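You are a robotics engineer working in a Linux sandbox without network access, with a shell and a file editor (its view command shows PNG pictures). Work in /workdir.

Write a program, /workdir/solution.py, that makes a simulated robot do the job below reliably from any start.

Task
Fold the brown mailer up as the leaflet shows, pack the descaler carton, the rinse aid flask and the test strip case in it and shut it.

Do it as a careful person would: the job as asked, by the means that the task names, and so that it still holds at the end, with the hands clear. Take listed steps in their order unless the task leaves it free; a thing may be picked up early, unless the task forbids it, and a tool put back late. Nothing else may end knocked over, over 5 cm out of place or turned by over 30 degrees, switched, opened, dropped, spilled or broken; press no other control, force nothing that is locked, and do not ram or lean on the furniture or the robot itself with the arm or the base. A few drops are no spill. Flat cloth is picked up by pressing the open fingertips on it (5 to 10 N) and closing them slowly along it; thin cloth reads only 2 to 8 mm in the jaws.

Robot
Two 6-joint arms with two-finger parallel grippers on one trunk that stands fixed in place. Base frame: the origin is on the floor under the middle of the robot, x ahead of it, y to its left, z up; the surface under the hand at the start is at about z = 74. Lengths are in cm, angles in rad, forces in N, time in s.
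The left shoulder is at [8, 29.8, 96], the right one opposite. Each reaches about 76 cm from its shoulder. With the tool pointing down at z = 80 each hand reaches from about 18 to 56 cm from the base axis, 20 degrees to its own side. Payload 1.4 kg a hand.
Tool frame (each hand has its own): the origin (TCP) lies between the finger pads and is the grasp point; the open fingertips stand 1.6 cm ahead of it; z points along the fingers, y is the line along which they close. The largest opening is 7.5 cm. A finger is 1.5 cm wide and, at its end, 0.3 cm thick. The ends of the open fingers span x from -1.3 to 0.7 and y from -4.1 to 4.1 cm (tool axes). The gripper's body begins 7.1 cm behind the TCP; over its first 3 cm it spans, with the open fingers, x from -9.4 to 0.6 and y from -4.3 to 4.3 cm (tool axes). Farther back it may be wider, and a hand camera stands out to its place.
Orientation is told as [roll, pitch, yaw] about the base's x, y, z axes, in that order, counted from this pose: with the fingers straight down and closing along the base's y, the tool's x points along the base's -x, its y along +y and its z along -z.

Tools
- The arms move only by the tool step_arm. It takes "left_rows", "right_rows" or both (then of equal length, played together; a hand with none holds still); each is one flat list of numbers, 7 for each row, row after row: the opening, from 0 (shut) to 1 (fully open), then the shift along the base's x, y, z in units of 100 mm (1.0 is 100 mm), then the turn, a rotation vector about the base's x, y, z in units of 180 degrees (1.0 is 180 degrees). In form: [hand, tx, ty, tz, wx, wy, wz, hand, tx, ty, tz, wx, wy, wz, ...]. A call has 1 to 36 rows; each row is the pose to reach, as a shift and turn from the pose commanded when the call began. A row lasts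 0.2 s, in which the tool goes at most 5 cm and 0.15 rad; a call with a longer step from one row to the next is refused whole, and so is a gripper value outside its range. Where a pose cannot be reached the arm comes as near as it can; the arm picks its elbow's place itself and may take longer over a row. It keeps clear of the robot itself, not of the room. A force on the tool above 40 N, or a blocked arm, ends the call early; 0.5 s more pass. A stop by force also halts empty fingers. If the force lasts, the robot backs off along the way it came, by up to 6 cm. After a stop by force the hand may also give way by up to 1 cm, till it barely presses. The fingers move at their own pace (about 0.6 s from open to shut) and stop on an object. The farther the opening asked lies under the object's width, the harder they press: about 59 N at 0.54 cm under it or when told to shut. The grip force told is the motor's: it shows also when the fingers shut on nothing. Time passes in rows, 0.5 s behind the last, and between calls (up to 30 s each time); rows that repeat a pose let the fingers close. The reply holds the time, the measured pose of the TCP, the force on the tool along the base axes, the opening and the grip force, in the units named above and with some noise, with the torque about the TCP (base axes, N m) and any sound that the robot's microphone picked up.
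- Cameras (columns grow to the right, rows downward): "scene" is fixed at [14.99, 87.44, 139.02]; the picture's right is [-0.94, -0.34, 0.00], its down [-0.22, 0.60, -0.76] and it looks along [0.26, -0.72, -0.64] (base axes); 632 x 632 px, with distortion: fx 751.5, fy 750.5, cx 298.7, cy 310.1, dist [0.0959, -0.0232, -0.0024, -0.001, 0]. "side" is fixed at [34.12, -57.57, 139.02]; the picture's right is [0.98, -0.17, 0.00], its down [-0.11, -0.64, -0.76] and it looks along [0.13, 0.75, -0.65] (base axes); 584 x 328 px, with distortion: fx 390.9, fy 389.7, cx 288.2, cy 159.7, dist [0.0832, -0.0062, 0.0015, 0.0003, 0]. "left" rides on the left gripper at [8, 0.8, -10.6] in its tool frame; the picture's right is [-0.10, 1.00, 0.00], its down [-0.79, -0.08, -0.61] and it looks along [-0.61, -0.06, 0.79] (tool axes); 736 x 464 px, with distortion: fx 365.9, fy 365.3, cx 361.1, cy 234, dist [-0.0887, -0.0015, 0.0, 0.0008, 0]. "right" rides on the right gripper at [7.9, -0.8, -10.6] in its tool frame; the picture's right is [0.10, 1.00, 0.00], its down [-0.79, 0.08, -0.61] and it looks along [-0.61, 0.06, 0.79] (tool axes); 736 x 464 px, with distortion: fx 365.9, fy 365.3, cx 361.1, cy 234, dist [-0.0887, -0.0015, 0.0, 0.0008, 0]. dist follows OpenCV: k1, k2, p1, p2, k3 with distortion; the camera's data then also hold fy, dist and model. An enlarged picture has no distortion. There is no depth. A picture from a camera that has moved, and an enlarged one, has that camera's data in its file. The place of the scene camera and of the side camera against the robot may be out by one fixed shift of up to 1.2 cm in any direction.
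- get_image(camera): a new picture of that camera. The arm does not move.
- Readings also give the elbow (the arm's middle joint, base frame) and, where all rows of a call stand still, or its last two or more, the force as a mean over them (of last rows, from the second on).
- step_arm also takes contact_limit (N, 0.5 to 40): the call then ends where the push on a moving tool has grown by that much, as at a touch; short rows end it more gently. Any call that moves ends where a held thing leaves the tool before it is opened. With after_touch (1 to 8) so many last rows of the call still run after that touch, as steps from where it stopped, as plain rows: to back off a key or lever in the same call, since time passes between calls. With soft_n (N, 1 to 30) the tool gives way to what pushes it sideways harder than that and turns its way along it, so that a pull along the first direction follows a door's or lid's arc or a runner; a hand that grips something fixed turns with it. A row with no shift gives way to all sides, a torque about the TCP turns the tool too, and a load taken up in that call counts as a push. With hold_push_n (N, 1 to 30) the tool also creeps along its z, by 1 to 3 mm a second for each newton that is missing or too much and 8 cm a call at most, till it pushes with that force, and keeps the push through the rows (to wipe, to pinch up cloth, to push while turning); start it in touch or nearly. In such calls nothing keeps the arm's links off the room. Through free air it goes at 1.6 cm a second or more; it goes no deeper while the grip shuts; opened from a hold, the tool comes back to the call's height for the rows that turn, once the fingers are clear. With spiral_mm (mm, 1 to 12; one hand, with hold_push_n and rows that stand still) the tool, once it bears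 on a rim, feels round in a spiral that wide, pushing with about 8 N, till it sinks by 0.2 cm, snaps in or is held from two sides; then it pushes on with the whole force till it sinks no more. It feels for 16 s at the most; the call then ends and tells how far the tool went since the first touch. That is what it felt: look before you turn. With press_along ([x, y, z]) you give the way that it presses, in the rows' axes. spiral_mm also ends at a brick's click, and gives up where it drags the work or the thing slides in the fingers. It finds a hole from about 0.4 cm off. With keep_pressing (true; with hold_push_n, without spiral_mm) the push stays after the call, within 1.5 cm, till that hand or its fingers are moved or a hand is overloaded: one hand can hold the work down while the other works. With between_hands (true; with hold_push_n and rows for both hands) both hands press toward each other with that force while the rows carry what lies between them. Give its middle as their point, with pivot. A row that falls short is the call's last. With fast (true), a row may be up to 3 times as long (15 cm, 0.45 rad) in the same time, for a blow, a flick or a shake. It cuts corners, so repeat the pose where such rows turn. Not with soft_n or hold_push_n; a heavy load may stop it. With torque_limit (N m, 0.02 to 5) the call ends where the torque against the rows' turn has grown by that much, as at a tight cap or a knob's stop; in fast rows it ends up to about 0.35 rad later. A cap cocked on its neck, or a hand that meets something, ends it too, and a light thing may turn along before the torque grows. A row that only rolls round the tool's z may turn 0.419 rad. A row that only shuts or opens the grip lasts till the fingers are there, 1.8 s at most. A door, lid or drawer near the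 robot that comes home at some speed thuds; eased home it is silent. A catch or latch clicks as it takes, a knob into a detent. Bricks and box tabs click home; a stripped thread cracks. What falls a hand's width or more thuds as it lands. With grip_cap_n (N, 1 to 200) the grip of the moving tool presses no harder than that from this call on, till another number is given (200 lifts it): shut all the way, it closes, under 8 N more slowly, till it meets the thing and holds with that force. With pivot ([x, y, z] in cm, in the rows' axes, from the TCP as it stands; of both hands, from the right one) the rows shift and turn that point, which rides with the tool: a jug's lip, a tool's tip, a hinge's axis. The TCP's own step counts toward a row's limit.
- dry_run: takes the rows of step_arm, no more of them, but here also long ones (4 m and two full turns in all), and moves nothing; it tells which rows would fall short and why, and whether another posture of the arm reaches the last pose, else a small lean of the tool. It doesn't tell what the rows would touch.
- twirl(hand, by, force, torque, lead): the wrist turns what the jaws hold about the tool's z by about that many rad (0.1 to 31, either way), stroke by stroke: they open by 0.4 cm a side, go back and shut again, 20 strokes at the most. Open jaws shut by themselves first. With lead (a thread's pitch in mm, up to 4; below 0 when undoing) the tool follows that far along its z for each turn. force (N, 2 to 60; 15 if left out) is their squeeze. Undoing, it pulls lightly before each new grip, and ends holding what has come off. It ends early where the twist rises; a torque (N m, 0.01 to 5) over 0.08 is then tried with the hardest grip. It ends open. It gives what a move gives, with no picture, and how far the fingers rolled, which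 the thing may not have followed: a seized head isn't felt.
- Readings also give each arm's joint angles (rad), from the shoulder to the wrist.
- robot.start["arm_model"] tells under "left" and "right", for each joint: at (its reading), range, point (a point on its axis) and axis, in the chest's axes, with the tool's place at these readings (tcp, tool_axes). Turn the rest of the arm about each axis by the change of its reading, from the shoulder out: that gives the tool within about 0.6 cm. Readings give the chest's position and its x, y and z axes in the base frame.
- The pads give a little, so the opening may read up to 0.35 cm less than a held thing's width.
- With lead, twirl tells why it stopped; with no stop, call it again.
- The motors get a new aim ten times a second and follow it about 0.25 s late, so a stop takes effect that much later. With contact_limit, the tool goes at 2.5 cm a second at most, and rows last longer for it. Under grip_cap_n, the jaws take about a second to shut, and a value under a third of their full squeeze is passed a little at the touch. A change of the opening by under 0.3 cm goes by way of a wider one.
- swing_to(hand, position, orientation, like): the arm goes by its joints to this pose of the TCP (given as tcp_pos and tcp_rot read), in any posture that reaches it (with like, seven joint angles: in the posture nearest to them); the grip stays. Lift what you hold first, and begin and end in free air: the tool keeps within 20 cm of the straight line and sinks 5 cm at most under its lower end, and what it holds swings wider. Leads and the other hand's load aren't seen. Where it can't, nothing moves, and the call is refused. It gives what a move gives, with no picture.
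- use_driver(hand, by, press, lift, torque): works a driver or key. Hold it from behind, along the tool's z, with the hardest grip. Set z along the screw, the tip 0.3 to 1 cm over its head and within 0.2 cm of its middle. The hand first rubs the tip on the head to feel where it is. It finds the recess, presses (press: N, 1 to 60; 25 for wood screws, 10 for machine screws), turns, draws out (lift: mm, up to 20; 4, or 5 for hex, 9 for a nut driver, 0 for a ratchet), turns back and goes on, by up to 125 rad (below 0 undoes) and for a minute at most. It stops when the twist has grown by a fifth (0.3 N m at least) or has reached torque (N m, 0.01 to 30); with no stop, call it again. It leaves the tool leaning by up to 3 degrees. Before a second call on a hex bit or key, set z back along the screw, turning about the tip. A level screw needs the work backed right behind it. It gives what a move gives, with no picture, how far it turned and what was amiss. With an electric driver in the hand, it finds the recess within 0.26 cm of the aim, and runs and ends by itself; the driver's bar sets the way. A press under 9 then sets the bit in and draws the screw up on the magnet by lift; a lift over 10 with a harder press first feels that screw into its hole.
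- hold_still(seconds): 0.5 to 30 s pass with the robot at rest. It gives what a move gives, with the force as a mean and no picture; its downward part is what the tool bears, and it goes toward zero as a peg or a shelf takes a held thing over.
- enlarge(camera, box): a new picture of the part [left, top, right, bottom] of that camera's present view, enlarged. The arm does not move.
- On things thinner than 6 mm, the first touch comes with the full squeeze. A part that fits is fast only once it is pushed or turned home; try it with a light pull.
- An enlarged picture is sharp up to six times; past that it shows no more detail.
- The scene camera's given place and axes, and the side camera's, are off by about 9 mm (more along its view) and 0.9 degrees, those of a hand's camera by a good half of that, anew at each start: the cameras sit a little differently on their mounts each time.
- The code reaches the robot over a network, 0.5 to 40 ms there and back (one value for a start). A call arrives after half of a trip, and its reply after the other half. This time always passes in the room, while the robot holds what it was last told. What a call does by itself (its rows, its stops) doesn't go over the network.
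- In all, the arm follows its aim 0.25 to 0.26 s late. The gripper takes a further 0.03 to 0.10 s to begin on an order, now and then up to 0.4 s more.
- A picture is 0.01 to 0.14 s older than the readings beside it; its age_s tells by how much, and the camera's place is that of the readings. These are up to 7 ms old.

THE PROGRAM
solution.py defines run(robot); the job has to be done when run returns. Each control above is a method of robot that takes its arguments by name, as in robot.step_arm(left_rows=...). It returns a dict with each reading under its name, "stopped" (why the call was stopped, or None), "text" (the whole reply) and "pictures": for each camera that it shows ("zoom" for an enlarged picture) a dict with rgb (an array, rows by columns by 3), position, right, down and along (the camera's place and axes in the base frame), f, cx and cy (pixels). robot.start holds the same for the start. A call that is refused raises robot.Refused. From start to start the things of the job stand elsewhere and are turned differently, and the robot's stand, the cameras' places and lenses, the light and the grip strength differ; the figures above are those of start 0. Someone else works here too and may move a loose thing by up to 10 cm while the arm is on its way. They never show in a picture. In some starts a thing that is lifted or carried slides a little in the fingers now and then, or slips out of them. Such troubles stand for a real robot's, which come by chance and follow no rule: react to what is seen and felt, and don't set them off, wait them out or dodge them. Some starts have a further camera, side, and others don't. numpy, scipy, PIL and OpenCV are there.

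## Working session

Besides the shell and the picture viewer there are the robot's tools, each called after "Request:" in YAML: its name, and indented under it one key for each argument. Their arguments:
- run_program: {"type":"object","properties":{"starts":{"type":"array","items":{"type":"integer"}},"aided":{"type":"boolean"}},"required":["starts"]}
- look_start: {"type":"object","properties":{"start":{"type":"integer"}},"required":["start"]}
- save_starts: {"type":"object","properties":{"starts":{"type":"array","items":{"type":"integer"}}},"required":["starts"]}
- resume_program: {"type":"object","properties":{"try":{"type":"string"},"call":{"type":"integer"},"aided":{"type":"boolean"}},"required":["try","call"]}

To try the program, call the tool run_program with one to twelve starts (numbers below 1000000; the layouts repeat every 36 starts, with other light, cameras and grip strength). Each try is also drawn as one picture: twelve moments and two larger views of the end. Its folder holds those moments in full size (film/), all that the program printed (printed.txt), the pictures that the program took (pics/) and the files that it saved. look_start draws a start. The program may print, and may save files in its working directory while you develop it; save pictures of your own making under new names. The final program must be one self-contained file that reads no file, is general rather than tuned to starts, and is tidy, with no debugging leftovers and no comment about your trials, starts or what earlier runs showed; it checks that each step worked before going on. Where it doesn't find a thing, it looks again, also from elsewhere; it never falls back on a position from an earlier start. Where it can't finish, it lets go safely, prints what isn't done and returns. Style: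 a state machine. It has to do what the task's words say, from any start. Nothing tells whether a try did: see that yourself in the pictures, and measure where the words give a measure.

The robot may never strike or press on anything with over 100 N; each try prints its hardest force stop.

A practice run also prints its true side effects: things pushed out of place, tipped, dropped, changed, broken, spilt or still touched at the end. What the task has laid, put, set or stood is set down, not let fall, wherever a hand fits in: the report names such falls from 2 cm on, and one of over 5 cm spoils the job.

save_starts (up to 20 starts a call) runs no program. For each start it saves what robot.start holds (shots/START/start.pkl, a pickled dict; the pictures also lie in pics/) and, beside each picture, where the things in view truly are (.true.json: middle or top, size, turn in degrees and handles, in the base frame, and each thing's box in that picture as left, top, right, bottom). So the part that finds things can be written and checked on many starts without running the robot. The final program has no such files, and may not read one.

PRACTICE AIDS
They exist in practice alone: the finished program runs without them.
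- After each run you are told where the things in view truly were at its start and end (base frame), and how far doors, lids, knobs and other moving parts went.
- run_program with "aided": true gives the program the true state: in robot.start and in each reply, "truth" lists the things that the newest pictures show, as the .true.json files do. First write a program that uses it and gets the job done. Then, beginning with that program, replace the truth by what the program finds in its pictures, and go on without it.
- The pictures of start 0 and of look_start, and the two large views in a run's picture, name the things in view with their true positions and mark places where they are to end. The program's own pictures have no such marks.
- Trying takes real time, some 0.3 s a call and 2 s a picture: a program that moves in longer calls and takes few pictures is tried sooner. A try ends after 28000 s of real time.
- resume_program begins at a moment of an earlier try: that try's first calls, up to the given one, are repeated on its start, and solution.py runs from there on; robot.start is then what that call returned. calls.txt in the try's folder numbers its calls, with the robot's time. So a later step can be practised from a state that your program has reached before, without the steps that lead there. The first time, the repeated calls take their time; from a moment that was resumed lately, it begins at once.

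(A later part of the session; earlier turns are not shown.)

View /workdir/view/a.png

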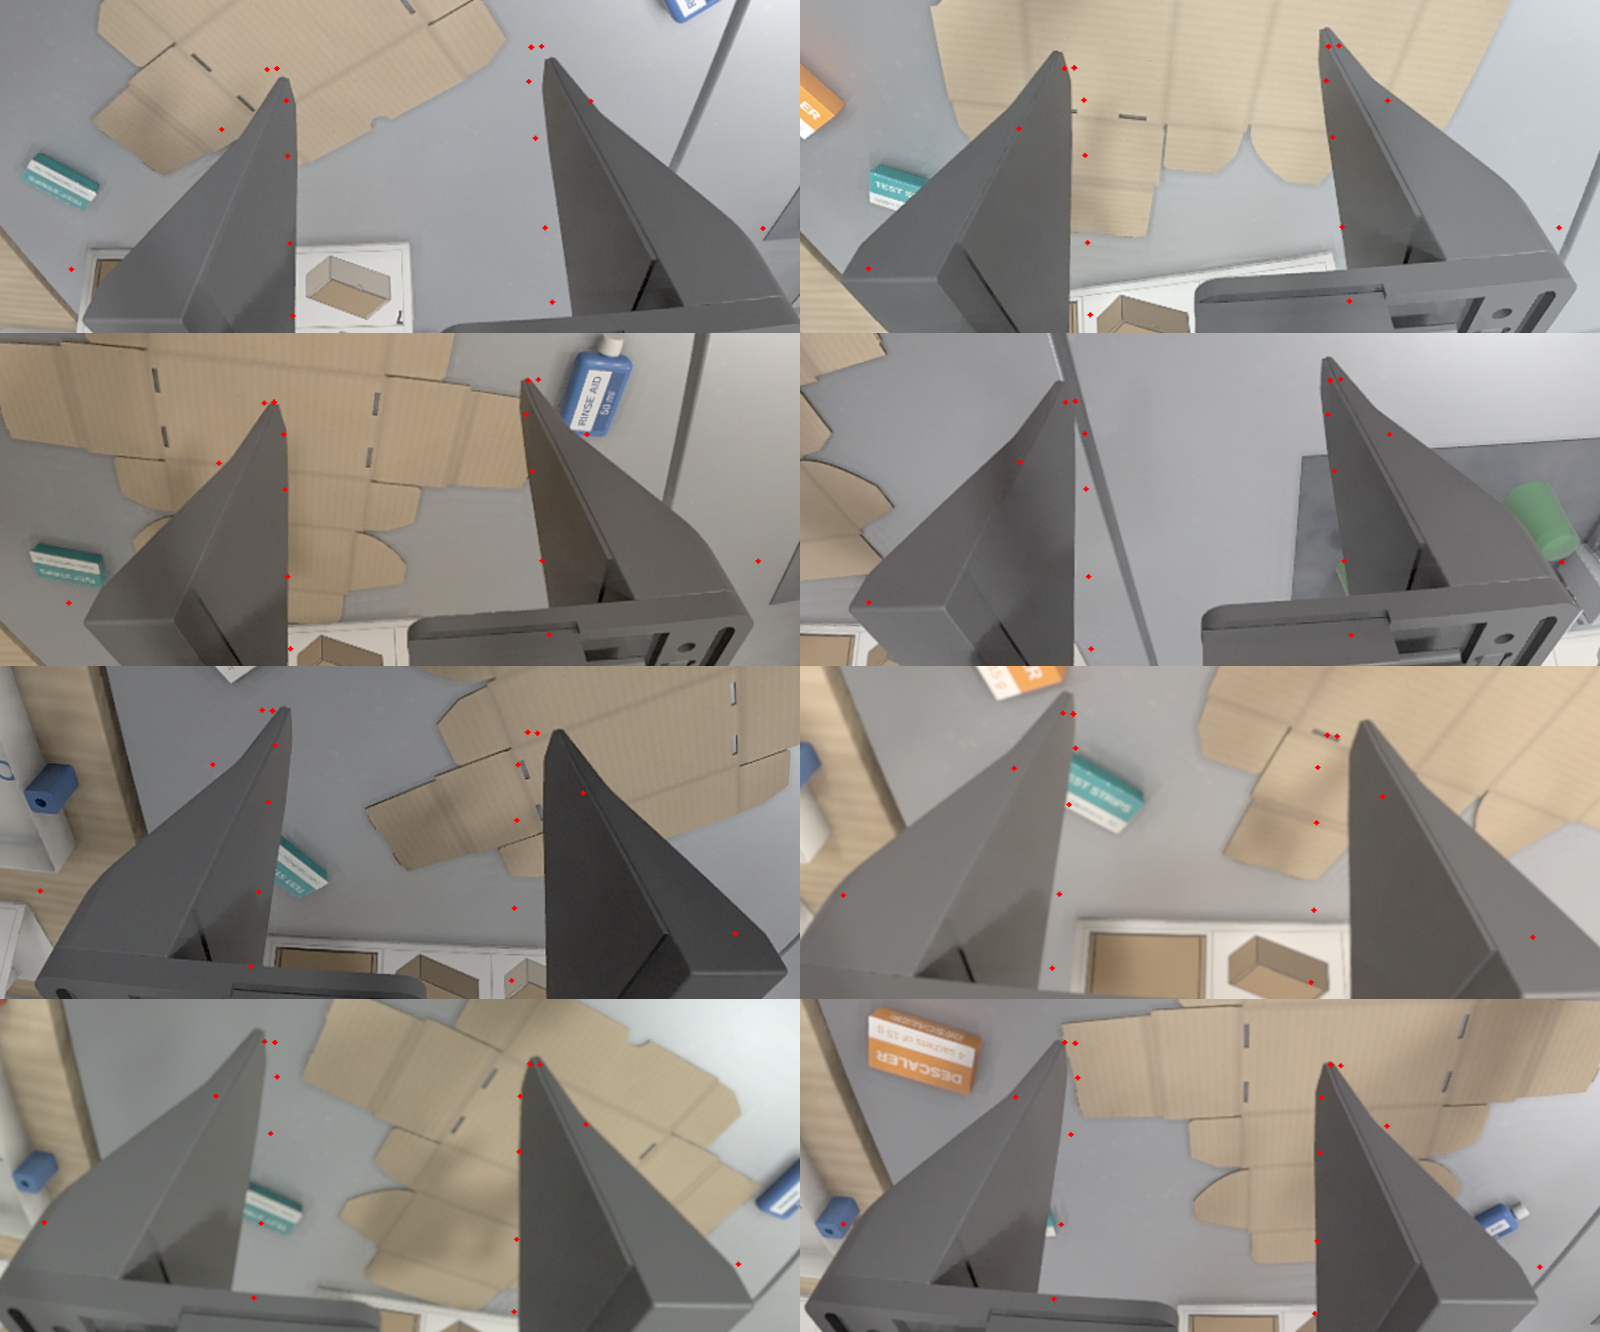

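```bash
cd /workdir; ls; ls dev sim runs; wc -l dev/*.py sim/*.py
```

```text
data
dev
pics
runs
shots
sim
solution.py
start0
view
dev:
base.py
e1.py
e2.py
e3.py
e4.py
e5.py
e6.py
kin.py
mont.py
p1.py
p2.py
survey.py
t.py
v1.py

runs:
003_start0
004_start7
005_start7
006_start7
007_start25
008_start20
009_start20
010_start20
011_start20
012_start20
013_start20
014_start24
014_start3
015_start20
015_start21
016_start20

sim:
cal.py
fing.py
go.py
model.py
outline.py
robot.py
run
t1.py
t2.py
t3.py
  191 dev/base.py
   32 dev/e1.py
   22 dev/e2.py
   27 dev/e3.py
   30 dev/e4.py
   18 dev/e5.py
    9 dev/e6.py
   19 dev/kin.py
   21 dev/mont.py
   52 dev/p1.py
   93 dev/p2.py
   12 dev/survey.py
   13 dev/t.py
   79 dev/v1.py
   41 sim/cal.py
   21 sim/fing.py
   10 sim/go.py
   72 sim/model.py
   16 sim/outline.py
  145 sim/robot.py
   13 sim/t1.py
    7 sim/t2.py
   13 sim/t3.py
  956 total
```

```bash
cd /workdir; cat dev/base.py
```

```text
import numpy as np, cv2, pickle, time
from scipy.spatial.transform import Rotation as Ro
np.set_printoptions(precision=2,suppress=True,linewidth=170)
D=np.pi/180
A=lambda *v: np.array(v,float)
def rot(v): return Ro.from_rotvec(np.asarray(v,float)).as_matrix()
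def rvec(R): return Ro.from_matrix(R).as_rotvec()
def Rx(a): return rot([a*D,0,0])
def Ry(a): return rot([0,a*D,0])
def Rz(a): return rot([0,0,a*D])
def unit(v): v=np.asarray(v,float); return v/np.linalg.norm(v)
DOWN=np.diag([-1.,1,-1])
def from_rpy(r): return Ro.from_euler('xyz',r).as_matrix()@DOWN
def to_rpy(R): return Ro.from_matrix(R@DOWN).as_euler('xyz')
def aim(z,tail):
    z=unit(z); x=-np.asarray(tail,float); x=unit(x-z*(x@z)); return np.c_[x,np.cross(z,x),z]
HANDS=('left','right')
SIDE={'left':1,'right':-1}
LO=A(-2.58,-1.53,0.04,-1.535,0.04,-2.058); HI=A(3.01,2.05,3.05,1.535,3.10,2.058)
FORE=np.hypot(24.5,6.0); FORE_A=np.arctan2(6.0,24.5)
def ik(h,p,R):
    """six joint angles (mirror-free signs as read) or None"""
    sg=SIDE[h]; W=p-4.4*R[:,0]-16.63*R[:,2]-A(6,30*sg,96)
    a=np.arctan2(W[1],W[0]); u=A(np.cos(a),np.sin(a),0); n=A(-u[1],u[0],0)
    z=R[:,2]; b=np.arcsin(np.clip(z@n,-1,1)); ph=np.arctan2(-(z@u),-z[2])
    r=np.hypot(W[0],W[1])-2+7.4*np.sin(ph); e=W[2]+7.4*np.cos(ph); d=np.hypot(r,e)
    c=(d*d+26.4**2-FORE**2)/(2*d*26.4)
    if abs(c)>1: return None
    q2=np.arctan2(r,e)-np.arccos(c)
    q3=np.arctan2(r-26.4*np.sin(q2),e-26.4*np.cos(q2))+FORE_A-q2
    R5=rot(A(0,0,a))@rot(A(0,ph,0))@rot(A(b,0,0))@DOWN; M=R5.T@R
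    g=np.arctan2(M[1,0],M[0,0])
    return A(-sg*a,q2,q3,ph+np.pi-q2-q3,np.pi/2+sg*b,-sg*g)
def fk(h,q):
    sg=SIDE[h]; a=-sg*q[0]; ph=q[1]+q[2]+q[3]-np.pi; Y=rot(A(0,0,a))
    f=q[1]+q[2]-FORE_A
    W=A(2+26.4*np.sin(q[1])+FORE*np.sin(f)-7.4*np.sin(ph),0,26.4*np.cos(q[1])+FORE*np.cos(f)-7.4*np.cos(ph))
    R=Y@rot(A(0,ph,0))@rot(A(sg*(q[4]-np.pi/2),0,0))@DOWN@rot(A(0,0,-sg*q[5]))
    return A(6,30*sg,96)+Y@W+4.4*R[:,0]+16.63*R[:,2],R
def margin(h,p,R):
    q=ik(h,p,R)
    return -9 if q is None else min((q-LO).min(),(HI-q).min(),q[2]-FORE_A-0.2)
KP=A(80,80,80,10,10,10)
class Rig:
    def __init__(s,robot):
        s.robot=robot; s.r=robot.start; s.log=[]; s.quiet=False
        if 'left_tcp_pos' not in s.r: s.r=robot.hold_still(seconds=0.5)
        s.off={h:np.zeros(6) for h in HANDS}; s.cap={h:200 for h in HANDS}
        s.cmd={h:s.read(h) for h in HANDS}; s.des=dict(s.cmd); s.grip={h:min(1,s.r[h+'_gripper_width']/7.5) for h in HANDS}
        s.band={h:np.array([[-.25,-1.3,-1.0,-.9,-.6,-.6],[.25,1.3,.8,.9,.6,.6]])*D for h in HANDS}
        s.dirn={h:np.zeros(6) for h in HANDS}; s.push={h:np.zeros(6) for h in HANDS}
    def read(s,h): return A(*s.r[h+'_tcp_pos']),from_rpy(s.r[h+'_tcp_rot'])
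    def pose(s,h): return fk(h,s.q(h))
    def force(s,h): return A(*s.r[h+'_force'])
    def q(s,h): return np.delete(A(*s.r[h+'_joint angles']),2)+s.off[h]
    def comp(s,h,q,w=None):
        w=s.push[h] if w is None else w
        if w.any(): q=q+(jac(h,q).T@A(*(w[:3]/100),*w[3:]))/KP
        lo,hi=s.band[h]; return fk(h,np.clip(q-s.off[h]+(lo+hi)/2+(hi-lo)/2*s.dirn[h],LO,HI))
    def send(s,seq,kw={}):
        hs=list(seq); N=len(seq[hs[0]])
        for a in range(0,N,36):
            args={}
            for h in hs:
                p0,R0=s.cmd[h]
                args[h+'_rows']=[float(x) for p,R,g in seq[h][a:a+36] for x in (min(1,max(0,g)),*((p-p0)/10),*(rvec(R@R0.T)/np.pi))]
            s.r=s.robot.step_arm(**args,**kw)
            for h in hs:
                p,R,g=seq[h][a:a+36][-1]; s.cmd[h]=(p,R); s.grip[h]=g
            s.log.append((s.r['t'],{h:(s.cmd[h],s.des[h],s.q(h),A(*s.force(h),*s.r[h+'_torque'])) for h in HANDS}))
            extra=[l for l in s.r['text'].split('\n') if not l.startswith(('t:','left_','right_','chest','left joints','right joints','stops so far'))]
            if extra: print('  !!',s.r['t'],' | '.join(extra))
            if s.r['stopped'] or 'out of reach' in s.r['text']:
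                for h in hs: s.cmd[h]=s.read(h); s.des[h]=s.pose(h); s.dirn[h][:]=0; s.push[h]=np.zeros(6)
                return False
        return True
    def play(s,step=2.5,turn=0.1,hold=0,kw={},free=False,**paths):
        """paths: hand -> list of (p,R,grip), same length; played together"""
        hs=list(paths); seq={h:[] for h in hs}; last={h:(*s.des[h],s.grip[h],s.push[h]) for h in hs}
        for k in range(len(paths[hs[0]])):
            n=1; tg={}
            for h in hs:
                p,R,g,w=(*paths[h][k],np.zeros(6))[:4]; p0,R0,g0,w0=last[h]
                tg[h]=(p0 if p is None else np.asarray(p,float),R0 if R is None else R,g0 if g is None else g,w0 if w is None else w)
                n=max(n,int(np.ceil(np.linalg.norm(tg[h][3][:3]-w0[:3])/4-1e-6)))
                n=max(n,int(np.ceil(np.linalg.norm(tg[h][0]-p0)/step-1e-6)),int(np.ceil(np.linalg.norm(rvec(tg[h][1]@R0.T))/turn-1e-6)))
            for h in hs:
                p,R,g,f=tg[h]; p0,R0,g0,f0=last[h]; w=rvec(R@R0.T)
                for i in range(1,n+1): seq[h].append((p0+(p-p0)*i/n,rot(w*i/n)@R0,g0+(g-g0)*i/n,f0+(f-f0)*i/n))
                last[h]=tg[h]
        for h in hs:
            for p,R,g,f in seq[h]:
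                if margin(h,p,R)<0: raise RuntimeError('out of reach %s %s %s'%(h,p,ik(h,p,R)))
        out={}; q_before={h:s.q(h) for h in hs}
        for h in hs:
            q0=ik(h,*s.des[h]); out[h]=[]
            for p,R,g,f in seq[h]:
                q=ik(h,p,R); s.dirn[h]=np.clip(s.dirn[h]+np.clip((q-q0)/(0.15*D),-1,1),-1,1); q0=q
                out[h].append((*s.comp(h,q,f),g))
            out[h]+=[out[h][-1]]*hold
            s.des[h]=seq[h][-1][:2]; s.push[h]=seq[h][-1][3]
        ok=s.send(out,kw)
        if ok and free:
            for h in hs: s.learn(h,q_before[h])
        return ok
    def learn(s,h,q0):
        q=s.q(h); e=ik(h,*s.cmd[h])+s.off[h]-q
        for j in range(6):
            d=s.dirn[h][j]
            if abs(d)>0.99 and ((q[j]-q0[j])*d>0.1*D or (e[j]-s.band[h][int(d>0),j])*d>0) and abs(e[j])<2.5*D:
                s.band[h][int(d>0),j]+=0.6*(e[j]-s.band[h][int(d>0),j])
    def dry(s,**paths):
        args={}
        for h in paths:
            p0,R0=s.cmd[h]; args[h+'_rows']=[float(x) for p,R,g in paths[h] for x in (g,*((p-p0)/10),*(rvec(R@R0.T)/np.pi))]
        return s.robot.dry_run(**args)['text']
    def go(s,h,p=None,R=None,g=None,**k): return s.play(**{h:[(p,R,g,None)]},**k)
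    def travel(s,h,p,R,g=None,**k):
        q0=ik(h,*s.des[h]); q1=ik(h,p,R)
        if margin(h,p,R)<0: raise RuntimeError('out of reach %s %s %s'%(h,p,q1))
        n=int(max(np.abs(q1-q0).max()/0.11,np.linalg.norm(p-s.des[h][0])/3.5))+1
        return s.play(**{h:[(*fk(h,q0+(q1-q0)*i/n),g) for i in range(1,n+1)]},step=4.4,turn=0.135,**k)
    def err(s,h):
        pm,Rm=s.pose(h); p,R=s.des[h]; return p-pm,rvec(R@Rm.T)
    def settle(s,*hs,tol=0.15,n=4):
        for i in range(n):
            todo=[h for h in hs if np.linalg.norm(s.err(h)[0])>tol]
            if not todo: break
            q0={h:s.q(h) for h in todo}; seq={}
            for h in todo:
                q=ik(h,*s.des[h]); e=q-q0[h]
                s.dirn[h]=np.where(abs(e)>A(.06,.08,.08,.15,.15,.4)*D,np.sign(e),s.dirn[h]*0.5)
                seq[h]=[(*s.comp(h,q),s.grip[h])]*2
            s.send(seq)
            for h in todo: s.learn(h,q0[h])
    def show(s,h,tag=''):
        p,R=s.pose(h); e,w=s.err(h); print(tag,'t%.1f'%s.r['t'],h[0],'p',p,'err',e,'w',np.round(w/D,1),'F',s.force(h),'g',s.r[h+'_gripper_width'])
    def pic(s,c):
        r=s.robot.get_image(camera=c); s.truth=r.get('truth'); return r['pictures'][c]
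    def zoom(s,c,P,rad):
        k=s.robot.start['pictures'].get(c) or s.pic(c)
        q=np.asarray(P)-k['position']; z=q@k['along']
        u=k['cx']+k['f']*q@k['right']/z; v=k['cy']+k['f']*q@k['down']/z; d=k['f']*rad/z
        H,W=k['rgb'].shape[:2]
        r=s.robot.enlarge(camera=c,box=[int(max(u-d,0)),int(max(v-d,0)),int(min(u+d,W)),int(min(v+d,H))]); s.truth=r.get('truth')
        return r['pictures']['zoom']
def things(r):
    t=r['truth'] if isinstance(r,dict) and 'truth' in r else r
    if isinstance(t,dict): t=t['things']
    return {x['name'].replace('brown mailer ','').replace('brown ',''):x for x in t}
def angles(r):
    T=things(r); m=T.get('mailer')
    ab=lambda n:''.join(w[0] for w in n.split()).upper()
    return (('%s y%s t%s '%(m['centre'],m['yaw'],m['tilt'])) if m else '')+' '.join('%s=%.0f'%(ab(n),T[n]['now']) for n in sorted(T) if 'now' in T[n])

class Frame:
    def __init__(s,c,yaw): s.c=A(c[0],c[1],74.0); s.R=Rz(yaw); s.yaw=yaw
    def P(s,*v): return s.c+s.R@A(*v)
    def V(s,*v): return s.R@A(*v)
    def tool(s,tip,z,tail,g=0,off=(0,0,1.6),f=(0,0,0)):
        R=aim(s.V(*z),s.V(*tail)); F=s.V(*f); return s.P(*tip)-R@A(*off),R,g,A(*F,*np.cross(R@A(*off)/100,F))
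def truth_frame(r):
    m=things(r)['mailer']; return Frame(m['centre'],m['yaw'])
sn=lambda a:np.sin(a*D); cs=lambda a:np.cos(a*D)
def project(k,P):
    q=np.asarray(P,float)-k['position']; z=q@k['along']; z=np.where(z>0.5,z,np.nan)
    x=q@k['right']/z; y=q@k['down']/z
    if 'dist' in k:
        k1,k2,p1,p2,k3=k['dist']; r2=x*x+y*y; r2=np.where(r2<2.2,r2,np.nan); s=1+r2*(k1+r2*(k2+r2*k3))
        x,y=x*s+2*p1*x*y+p2*(r2+2*x*x),y*s+p1*(r2+2*y*y)+2*p2*x*y
    return np.stack([k['cx']+k['f']*x,k['cy']+k.get('fy',k['f'])*y],-1)
def rays(k,uv):
    uv=np.asarray(uv,float); x=(uv[...,0]-k['cx'])/k['f']; y=(uv[...,1]-k['cy'])/k.get('fy',k['f'])
    if 'dist' in k:
        k1,k2,p1,p2,k3=k['dist']; a,b=x,y
        for _ in range(8):
            r2=x*x+y*y; s=1+r2*(k1+r2*(k2+r2*k3))
            x,y=(a-2*p1*x*y-p2*(r2+2*x*x))/s,(b-p1*(r2+2*y*y)-2*p2*x*y)/s
    return x[...,None]*k['right']+y[...,None]*k['down']+k['along']
def on_plane(k,uv,z):
    d=rays(k,uv); return k['position']+d*((z-k['position'][2])/d[...,2])[...,None]
def sample(k,P):
    uv=np.nan_to_num(project(k,P),nan=-99).astype(np.float32)
    return cv2.remap(k['rgb'],uv[...,0],uv[...,1],cv2.INTER_LINEAR)
def jac(h,q,off=(0,0,0)):
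    """6x6: tip velocity (cm) and turn (rad) per joint rad"""
    p0,R0=fk(h,q); J=np.zeros((6,6))
    for j in range(6):
        d=np.zeros(6); d[j]=1e-5; p,R=fk(h,q+d)
        J[:3,j]=(p+R@A(*off)-p0-R0@A(*off))/1e-5; J[3:,j]=rvec(R@R0.T)/1e-5
    return J
```

```bash
cd /workdir; cat dev/p2.py dev/e6.py
```

```text
X,Y,Z=np.eye(3)
HAND={1:'right',-1:'left'}
OTHER={'left':'right','right':'left'}
def way(o,a): return o*cs(a)+Z*sn(a)
LEAN=[25]
def W(tip,z,tail,g=0,f=(0,0,0),jaw=None,lean=None):
    """waypoint in the box frame; jaw: direction of the finger whose tip is placed"""
    lean=LEAN[0] if lean is None else lean; R=aim(z,tail)@Ry(-lean); off=A(0.6*np.sign(lean),0 if jaw is None else np.sign(R[:,1]@jaw)*3.75*g,1.6)
    return A(*tip)-R@off,R,g,A(*f,*np.cross(R@off/100,f))
def world(F,path): return [(F.c+F.R@p,F.R@R,g,A(*F.R@w[:3],*F.R@w[3:])) for p,R,g,w in path]
def worst(h,F,path):
    m=9
    for p,R,g,w in world(F,path):
        m=min(m,margin(h,p,R))
        if m<0: break
    return m
def pinch(H,o,L,tail,top=50,N=15):
    """over, press, lift, leave; the inner finger's tip is the pivot"""
    a0=L+0.7-7.5; P=H+o*a0+0.3*Z; g=(L-a0)/7.5
    def w(a,g,up=0,f=0,edge=0):
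        p,R,g,F=W(P+up*Z,-way(o,a+90),tail,g,-f*Z,jaw=-o); F[3:]+=np.cross(o*0.07,-edge*Z); return p,R,g,F
    over=[w(-2,1,5),w(-2,1,0.9)]
    press=[w(-2,1,0,3),w(-2.3,1,0,N,2)]
    close=[w(-2.3,g,0,N,2)]
    lift=[]
    for a in np.linspace(0,top,6)[1:]:
        d=way(o,a)*L-o*a0; lift.append(w(np.arctan2(d@Z,d@o)/D,np.linalg.norm(d)/7.5,0,N,-a/20))
    a=np.arctan2(d@Z,d@o)/D
    leave=[w(a,1,0.2,2),w(a,1,2),w(a-10,1,5),W(H+o*L+Z*9,-Z,tail,0.5)]
    return over,press,close,lift,leave
def squeezed(path,by): return [(p,R,max(0,g-by/7.5),w) for p,R,g,w in path]
def take(H,o,L,tail,depth=2.2,e=30):
    z=-way(o,e); r=L-depth; low=-way(o,e+90)
    near=[W(H+o*(L+2)+6*Z,-way(o,55),tail,0.5,jaw=low),W(H+o*(L+1.5)+1.2*Z,z,tail,0.5,jaw=low)]
    under=[W(H+o*(L+0.5)+0.7*Z,z,tail,0.5,jaw=low),W(H+o*(r*cs(15))+0.9*Z,z,tail,0.5,jaw=low)]
    shut=[W(H+0.15*Z+way(o,18)*r,z,tail,0)]
    return near,under,shut
def swing(H,o,r,tail,angles,f=6,g=0): return [W(H+0.15*Z+way(o,a)*r,-way(o,a),tail,g,-f*Z) for a in angles]
def chain(w,l,t,d,tail,f=(0,0,0),g=0):
    """grip on the tuck flap, d from its crease; w,l,t: directions of wall, lid and flap"""
    return W(A(0,5.39,0.15)+6.91*way(Y,w)+10.46*way(Y,l)+d*way(Y,t),-way(Y,t),tail,g,f)
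class Job:
    def __init__(s,robot):
        s.G=Rig(robot); s.robot=robot; s.F=truth_frame(s.G.r); s.held={}
    def look(s,h=None): s.F=truth_frame(s.G.r) if 'mailer' in things(s.G.r) else s.F
    def mark(s,tag):
        print('%-10s'%tag,'t%.0f'%s.G.r['t'],' '.join(w for w in angles(s.G.r).split() if not w.endswith(('=0','=-0'))),'F',s.G.force('left'),s.G.force('right'),'g',*[s.G.r[h+'_gripper_'+k] for h in HANDS for k in('width','force')])
        if type(s.robot).__name__=='Sim': s.robot.snap(tag); s.robot.report()
    def shot(s,cams=('scene','side'),at=(0,3,5),rad=22):
        if type(s.robot).__name__!='Sim':
            for c in cams: s.G.zoom(c,s.F.P(*at),rad)
    def move(s,h,path,**k): return s.G.play(**{h:world(s.F,path)},**k)
    def wait(s,t): s.G.r=s.robot.hold_still(seconds=t)
    def park(s,h):
        p,R=s.G.des[h]; s.G.go(h,A(p[0],p[1],max(p[2],88)),R); s.G.travel(h,A(30,34*SIDE[h],96),DOWN)
    def over(s,h,w):
        (p,R,g,_),=world(s.F,[w]); s.G.travel(h,A(p[0],p[1],max(p[2],86)),R,g)
    def press(s,h,P,z,tail,f=20,over=10):
        u=-unit(z); P=A(*P,0.3); s.over(h,W(P+over*u,z,tail))
        s.move(h,[W(P+over*u,z,tail),W(P+u,z,tail)],step=2,hold=1,free=True)
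        s.move(h,[W(P,z,tail,f=-3*Z),W(P,z,tail,f=-f*Z)],step=0.5); s.held[h]=(P,z,tail)
    def let_go(s,h,back=12):
        P,z,tail=s.held.pop(h); u=-unit(z); s.move(h,[W(P,z,tail),W(P+1.5*u,z,tail)],step=0.8); s.move(h,[W(P+back*u,z,tail)])
    def pry(s,h,H,o,L,tail,top=50,cap=9,N=15,by=1.0):
        over,press,close,lift,leave=pinch(H,o,L,tail,top,N); s.over(h,over[0]); s.move(h,over,hold=1,free=True); s.G.settle(h)
        s.move(h,press,step=0.5,hold=1); s.mark('pressed'); s.move(h,squeezed(close,by),hold=5,kw=dict(grip_cap_n=cap)); s.mark('pinched')
        s.move(h,squeezed(lift[:2],by),step=0.6); s.mark('prying'); s.move(h,squeezed(lift[2:],by),step=0.6); s.mark('pried'); s.move(h,leave,step=1.5,kw=dict(grip_cap_n=200)); s.look(h); s.mark('left')
    def lift_flap(s,h,H,o,L,tail,top=50,depth=2.2):
        s.pry(h,H,o,L,tail,top)
        near,under,shut=take(H,o,L,tail,depth); s.move(h,near,hold=1,free=True); s.G.settle(h); s.move(h,under,step=0.8); s.mark('under'); s.move(h,shut,hold=4); s.mark('taken')
    def shift(s,c,yaw,f=10):
        """slide the flat blank under one fingertip of each hand"""
        F0=s.F; turn=yaw-F0.yaw; Wd=Frame((0,0),0); n=int(max(abs(turn)/8,np.linalg.norm(A(*c)-F0.c[:2])/2))+2
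        pts={h:[A(*(F0.c[:2]+(A(*c)-F0.c[:2])*u),0.3)+Rz(turn*(u-0.5))@A(0,10.5*SIDE[h],0) for u in np.linspace(0,1,n)] for h in HANDS}
        def w(h,P,f=(0,0,0)):
            u=A(P[0]-6,P[1]-30*SIDE[h],0); return world(Wd,[W(P,-Z,unit(unit(u)+0.5*X),0,f,lean=np.interp(np.linalg.norm(u),(34,50),(0,30)))])[0]
        both=lambda make,**k:s.G.play(**{h:make(h) for h in HANDS},**k)
        both(lambda h:[w(h,pts[h][0]+14*Z)],step=4,turn=0.13); both(lambda h:[w(h,pts[h][0]+Z)],hold=1,free=True)
        both(lambda h:[w(h,pts[h][0],-3*Z),w(h,pts[h][0],-f*Z)]+[w(h,b,-f*Z+0.45*f*unit(b-a)) for a,b in zip(pts[h],pts[h][1:])],step=1,hold=2)
        both(lambda h:[w(h,pts[h][-1],-f*Z),w(h,pts[h][-1]),w(h,pts[h][-1]+1.5*Z)],step=0.8); both(lambda h:[w(h,pts[h][-1]+14*Z)]); s.look(); s.mark('shifted')
    def front(s,h,tail=X):
        H=A(0,-5.39,0)+3*tail; s.lift_flap(h,H,-Y,6.91,tail)
        s.move(h,swing(H,-Y,4.7,tail,range(30,147,13)),step=1); s.mark('over'); s.shot(); s.wait(12)
        s.move(h,swing(H,-Y,4.7,tail,range(135,86,-12),f=2),step=1); s.move(h,swing(H,-Y,4.7,tail,[87],0,0.4),hold=2); s.move(h,swing(H,-Y,12,tail,[87],0,0.4)); s.look(h); s.mark('front')
    def back(s,h,tail=X):
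        k=OTHER[h]; s.lift_flap(h,A(0,22.76,0),Y,6.24,tail,depth=3.2); d=3.0
        s.press(k,(0,3.6),-way(Y,108),tail,f=22)
        s.move(h,[chain(0,0,30,d,tail)]+[chain(a,a,max(30,a+10),d,tail,f=min(8,a/2)*way(Y,a)) for a in range(10,71,10)],step=1.5); s.mark('raised'); s.wait(3)
        s.move(h,[chain(a,a,max(30,a+10),d,tail,f=2*way(Y,a)) for a in range(60,19,-10)]+[chain(20,10,30,d,tail)],step=1.5); s.mark('lowering'); s.move(h,[chain(25,0,25,d,tail),chain(35,-5,25,d,tail)],step=1); s.mark('lowered')
        s.let_go(k,4); s.press(k,(0,-3),-way(Y,97),tail,f=18,over=4)
        s.move(h,[chain(w,l,l+25,d,tail,f=-w/18*way(Y,l)) for w,l in ((45,0),(60,5),(75,10),(90,17))],step=1); s.mark('crank 90'); s.move(h,[chain(w,l,l+25,d,tail,f=-w/18*way(Y,l)) for w,l in ((105,25),(120,35),(135,47),(148,58))],step=1); s.mark('cranked'); s.shot(); s.wait(12)
        s.move(h,[chain(w,l,t,d,tail,f=-f*way(Y,l)) for w,l,t,f in ((135,45,75,6),(120,30,80,5),(105,15,100,4),(95,5,120,3))],step=1); s.mark('tuck')
        s.move(h,[chain(w,l,t,d,tail) for w,l,t in ((90,20,110),(87,40,100))],step=1.5); s.move(h,[chain(87,40,100,d,tail,g=0.4)],hold=2); s.move(h,[chain(87,40,100,10,tail,g=0.4)]); s.let_go(k); s.mark('back')
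def run(robot):
    LEAN[0]=28; s=Job(robot); s.G.off={'left':A(-0.49,-0.5,0.67,-0.31,-0.21,-0.12)*D,'right':A(-0.6,-0.52,0.48,-0.13,-0.97,0.41)*D}
    s.park('left'); s.park('right')
    s.pry('right',A(17.41,0,0),X,6.7,Y,top=35); s.park('right')
    LEAN[0]=10; s.pry('left',A(-17.41,0,0),-X,6.7,Y,top=35,cap=200,by=0.4); s.park('left'); LEAN[0]=28
    for i in range(3):
        s.shift((41,-11),3)
        if abs(s.F.yaw-3)<6: break
    s.park('left'); s.front('right'); s.G.go('right',A(34,-30,96),DOWN); s.back('left'); s.shot()
```

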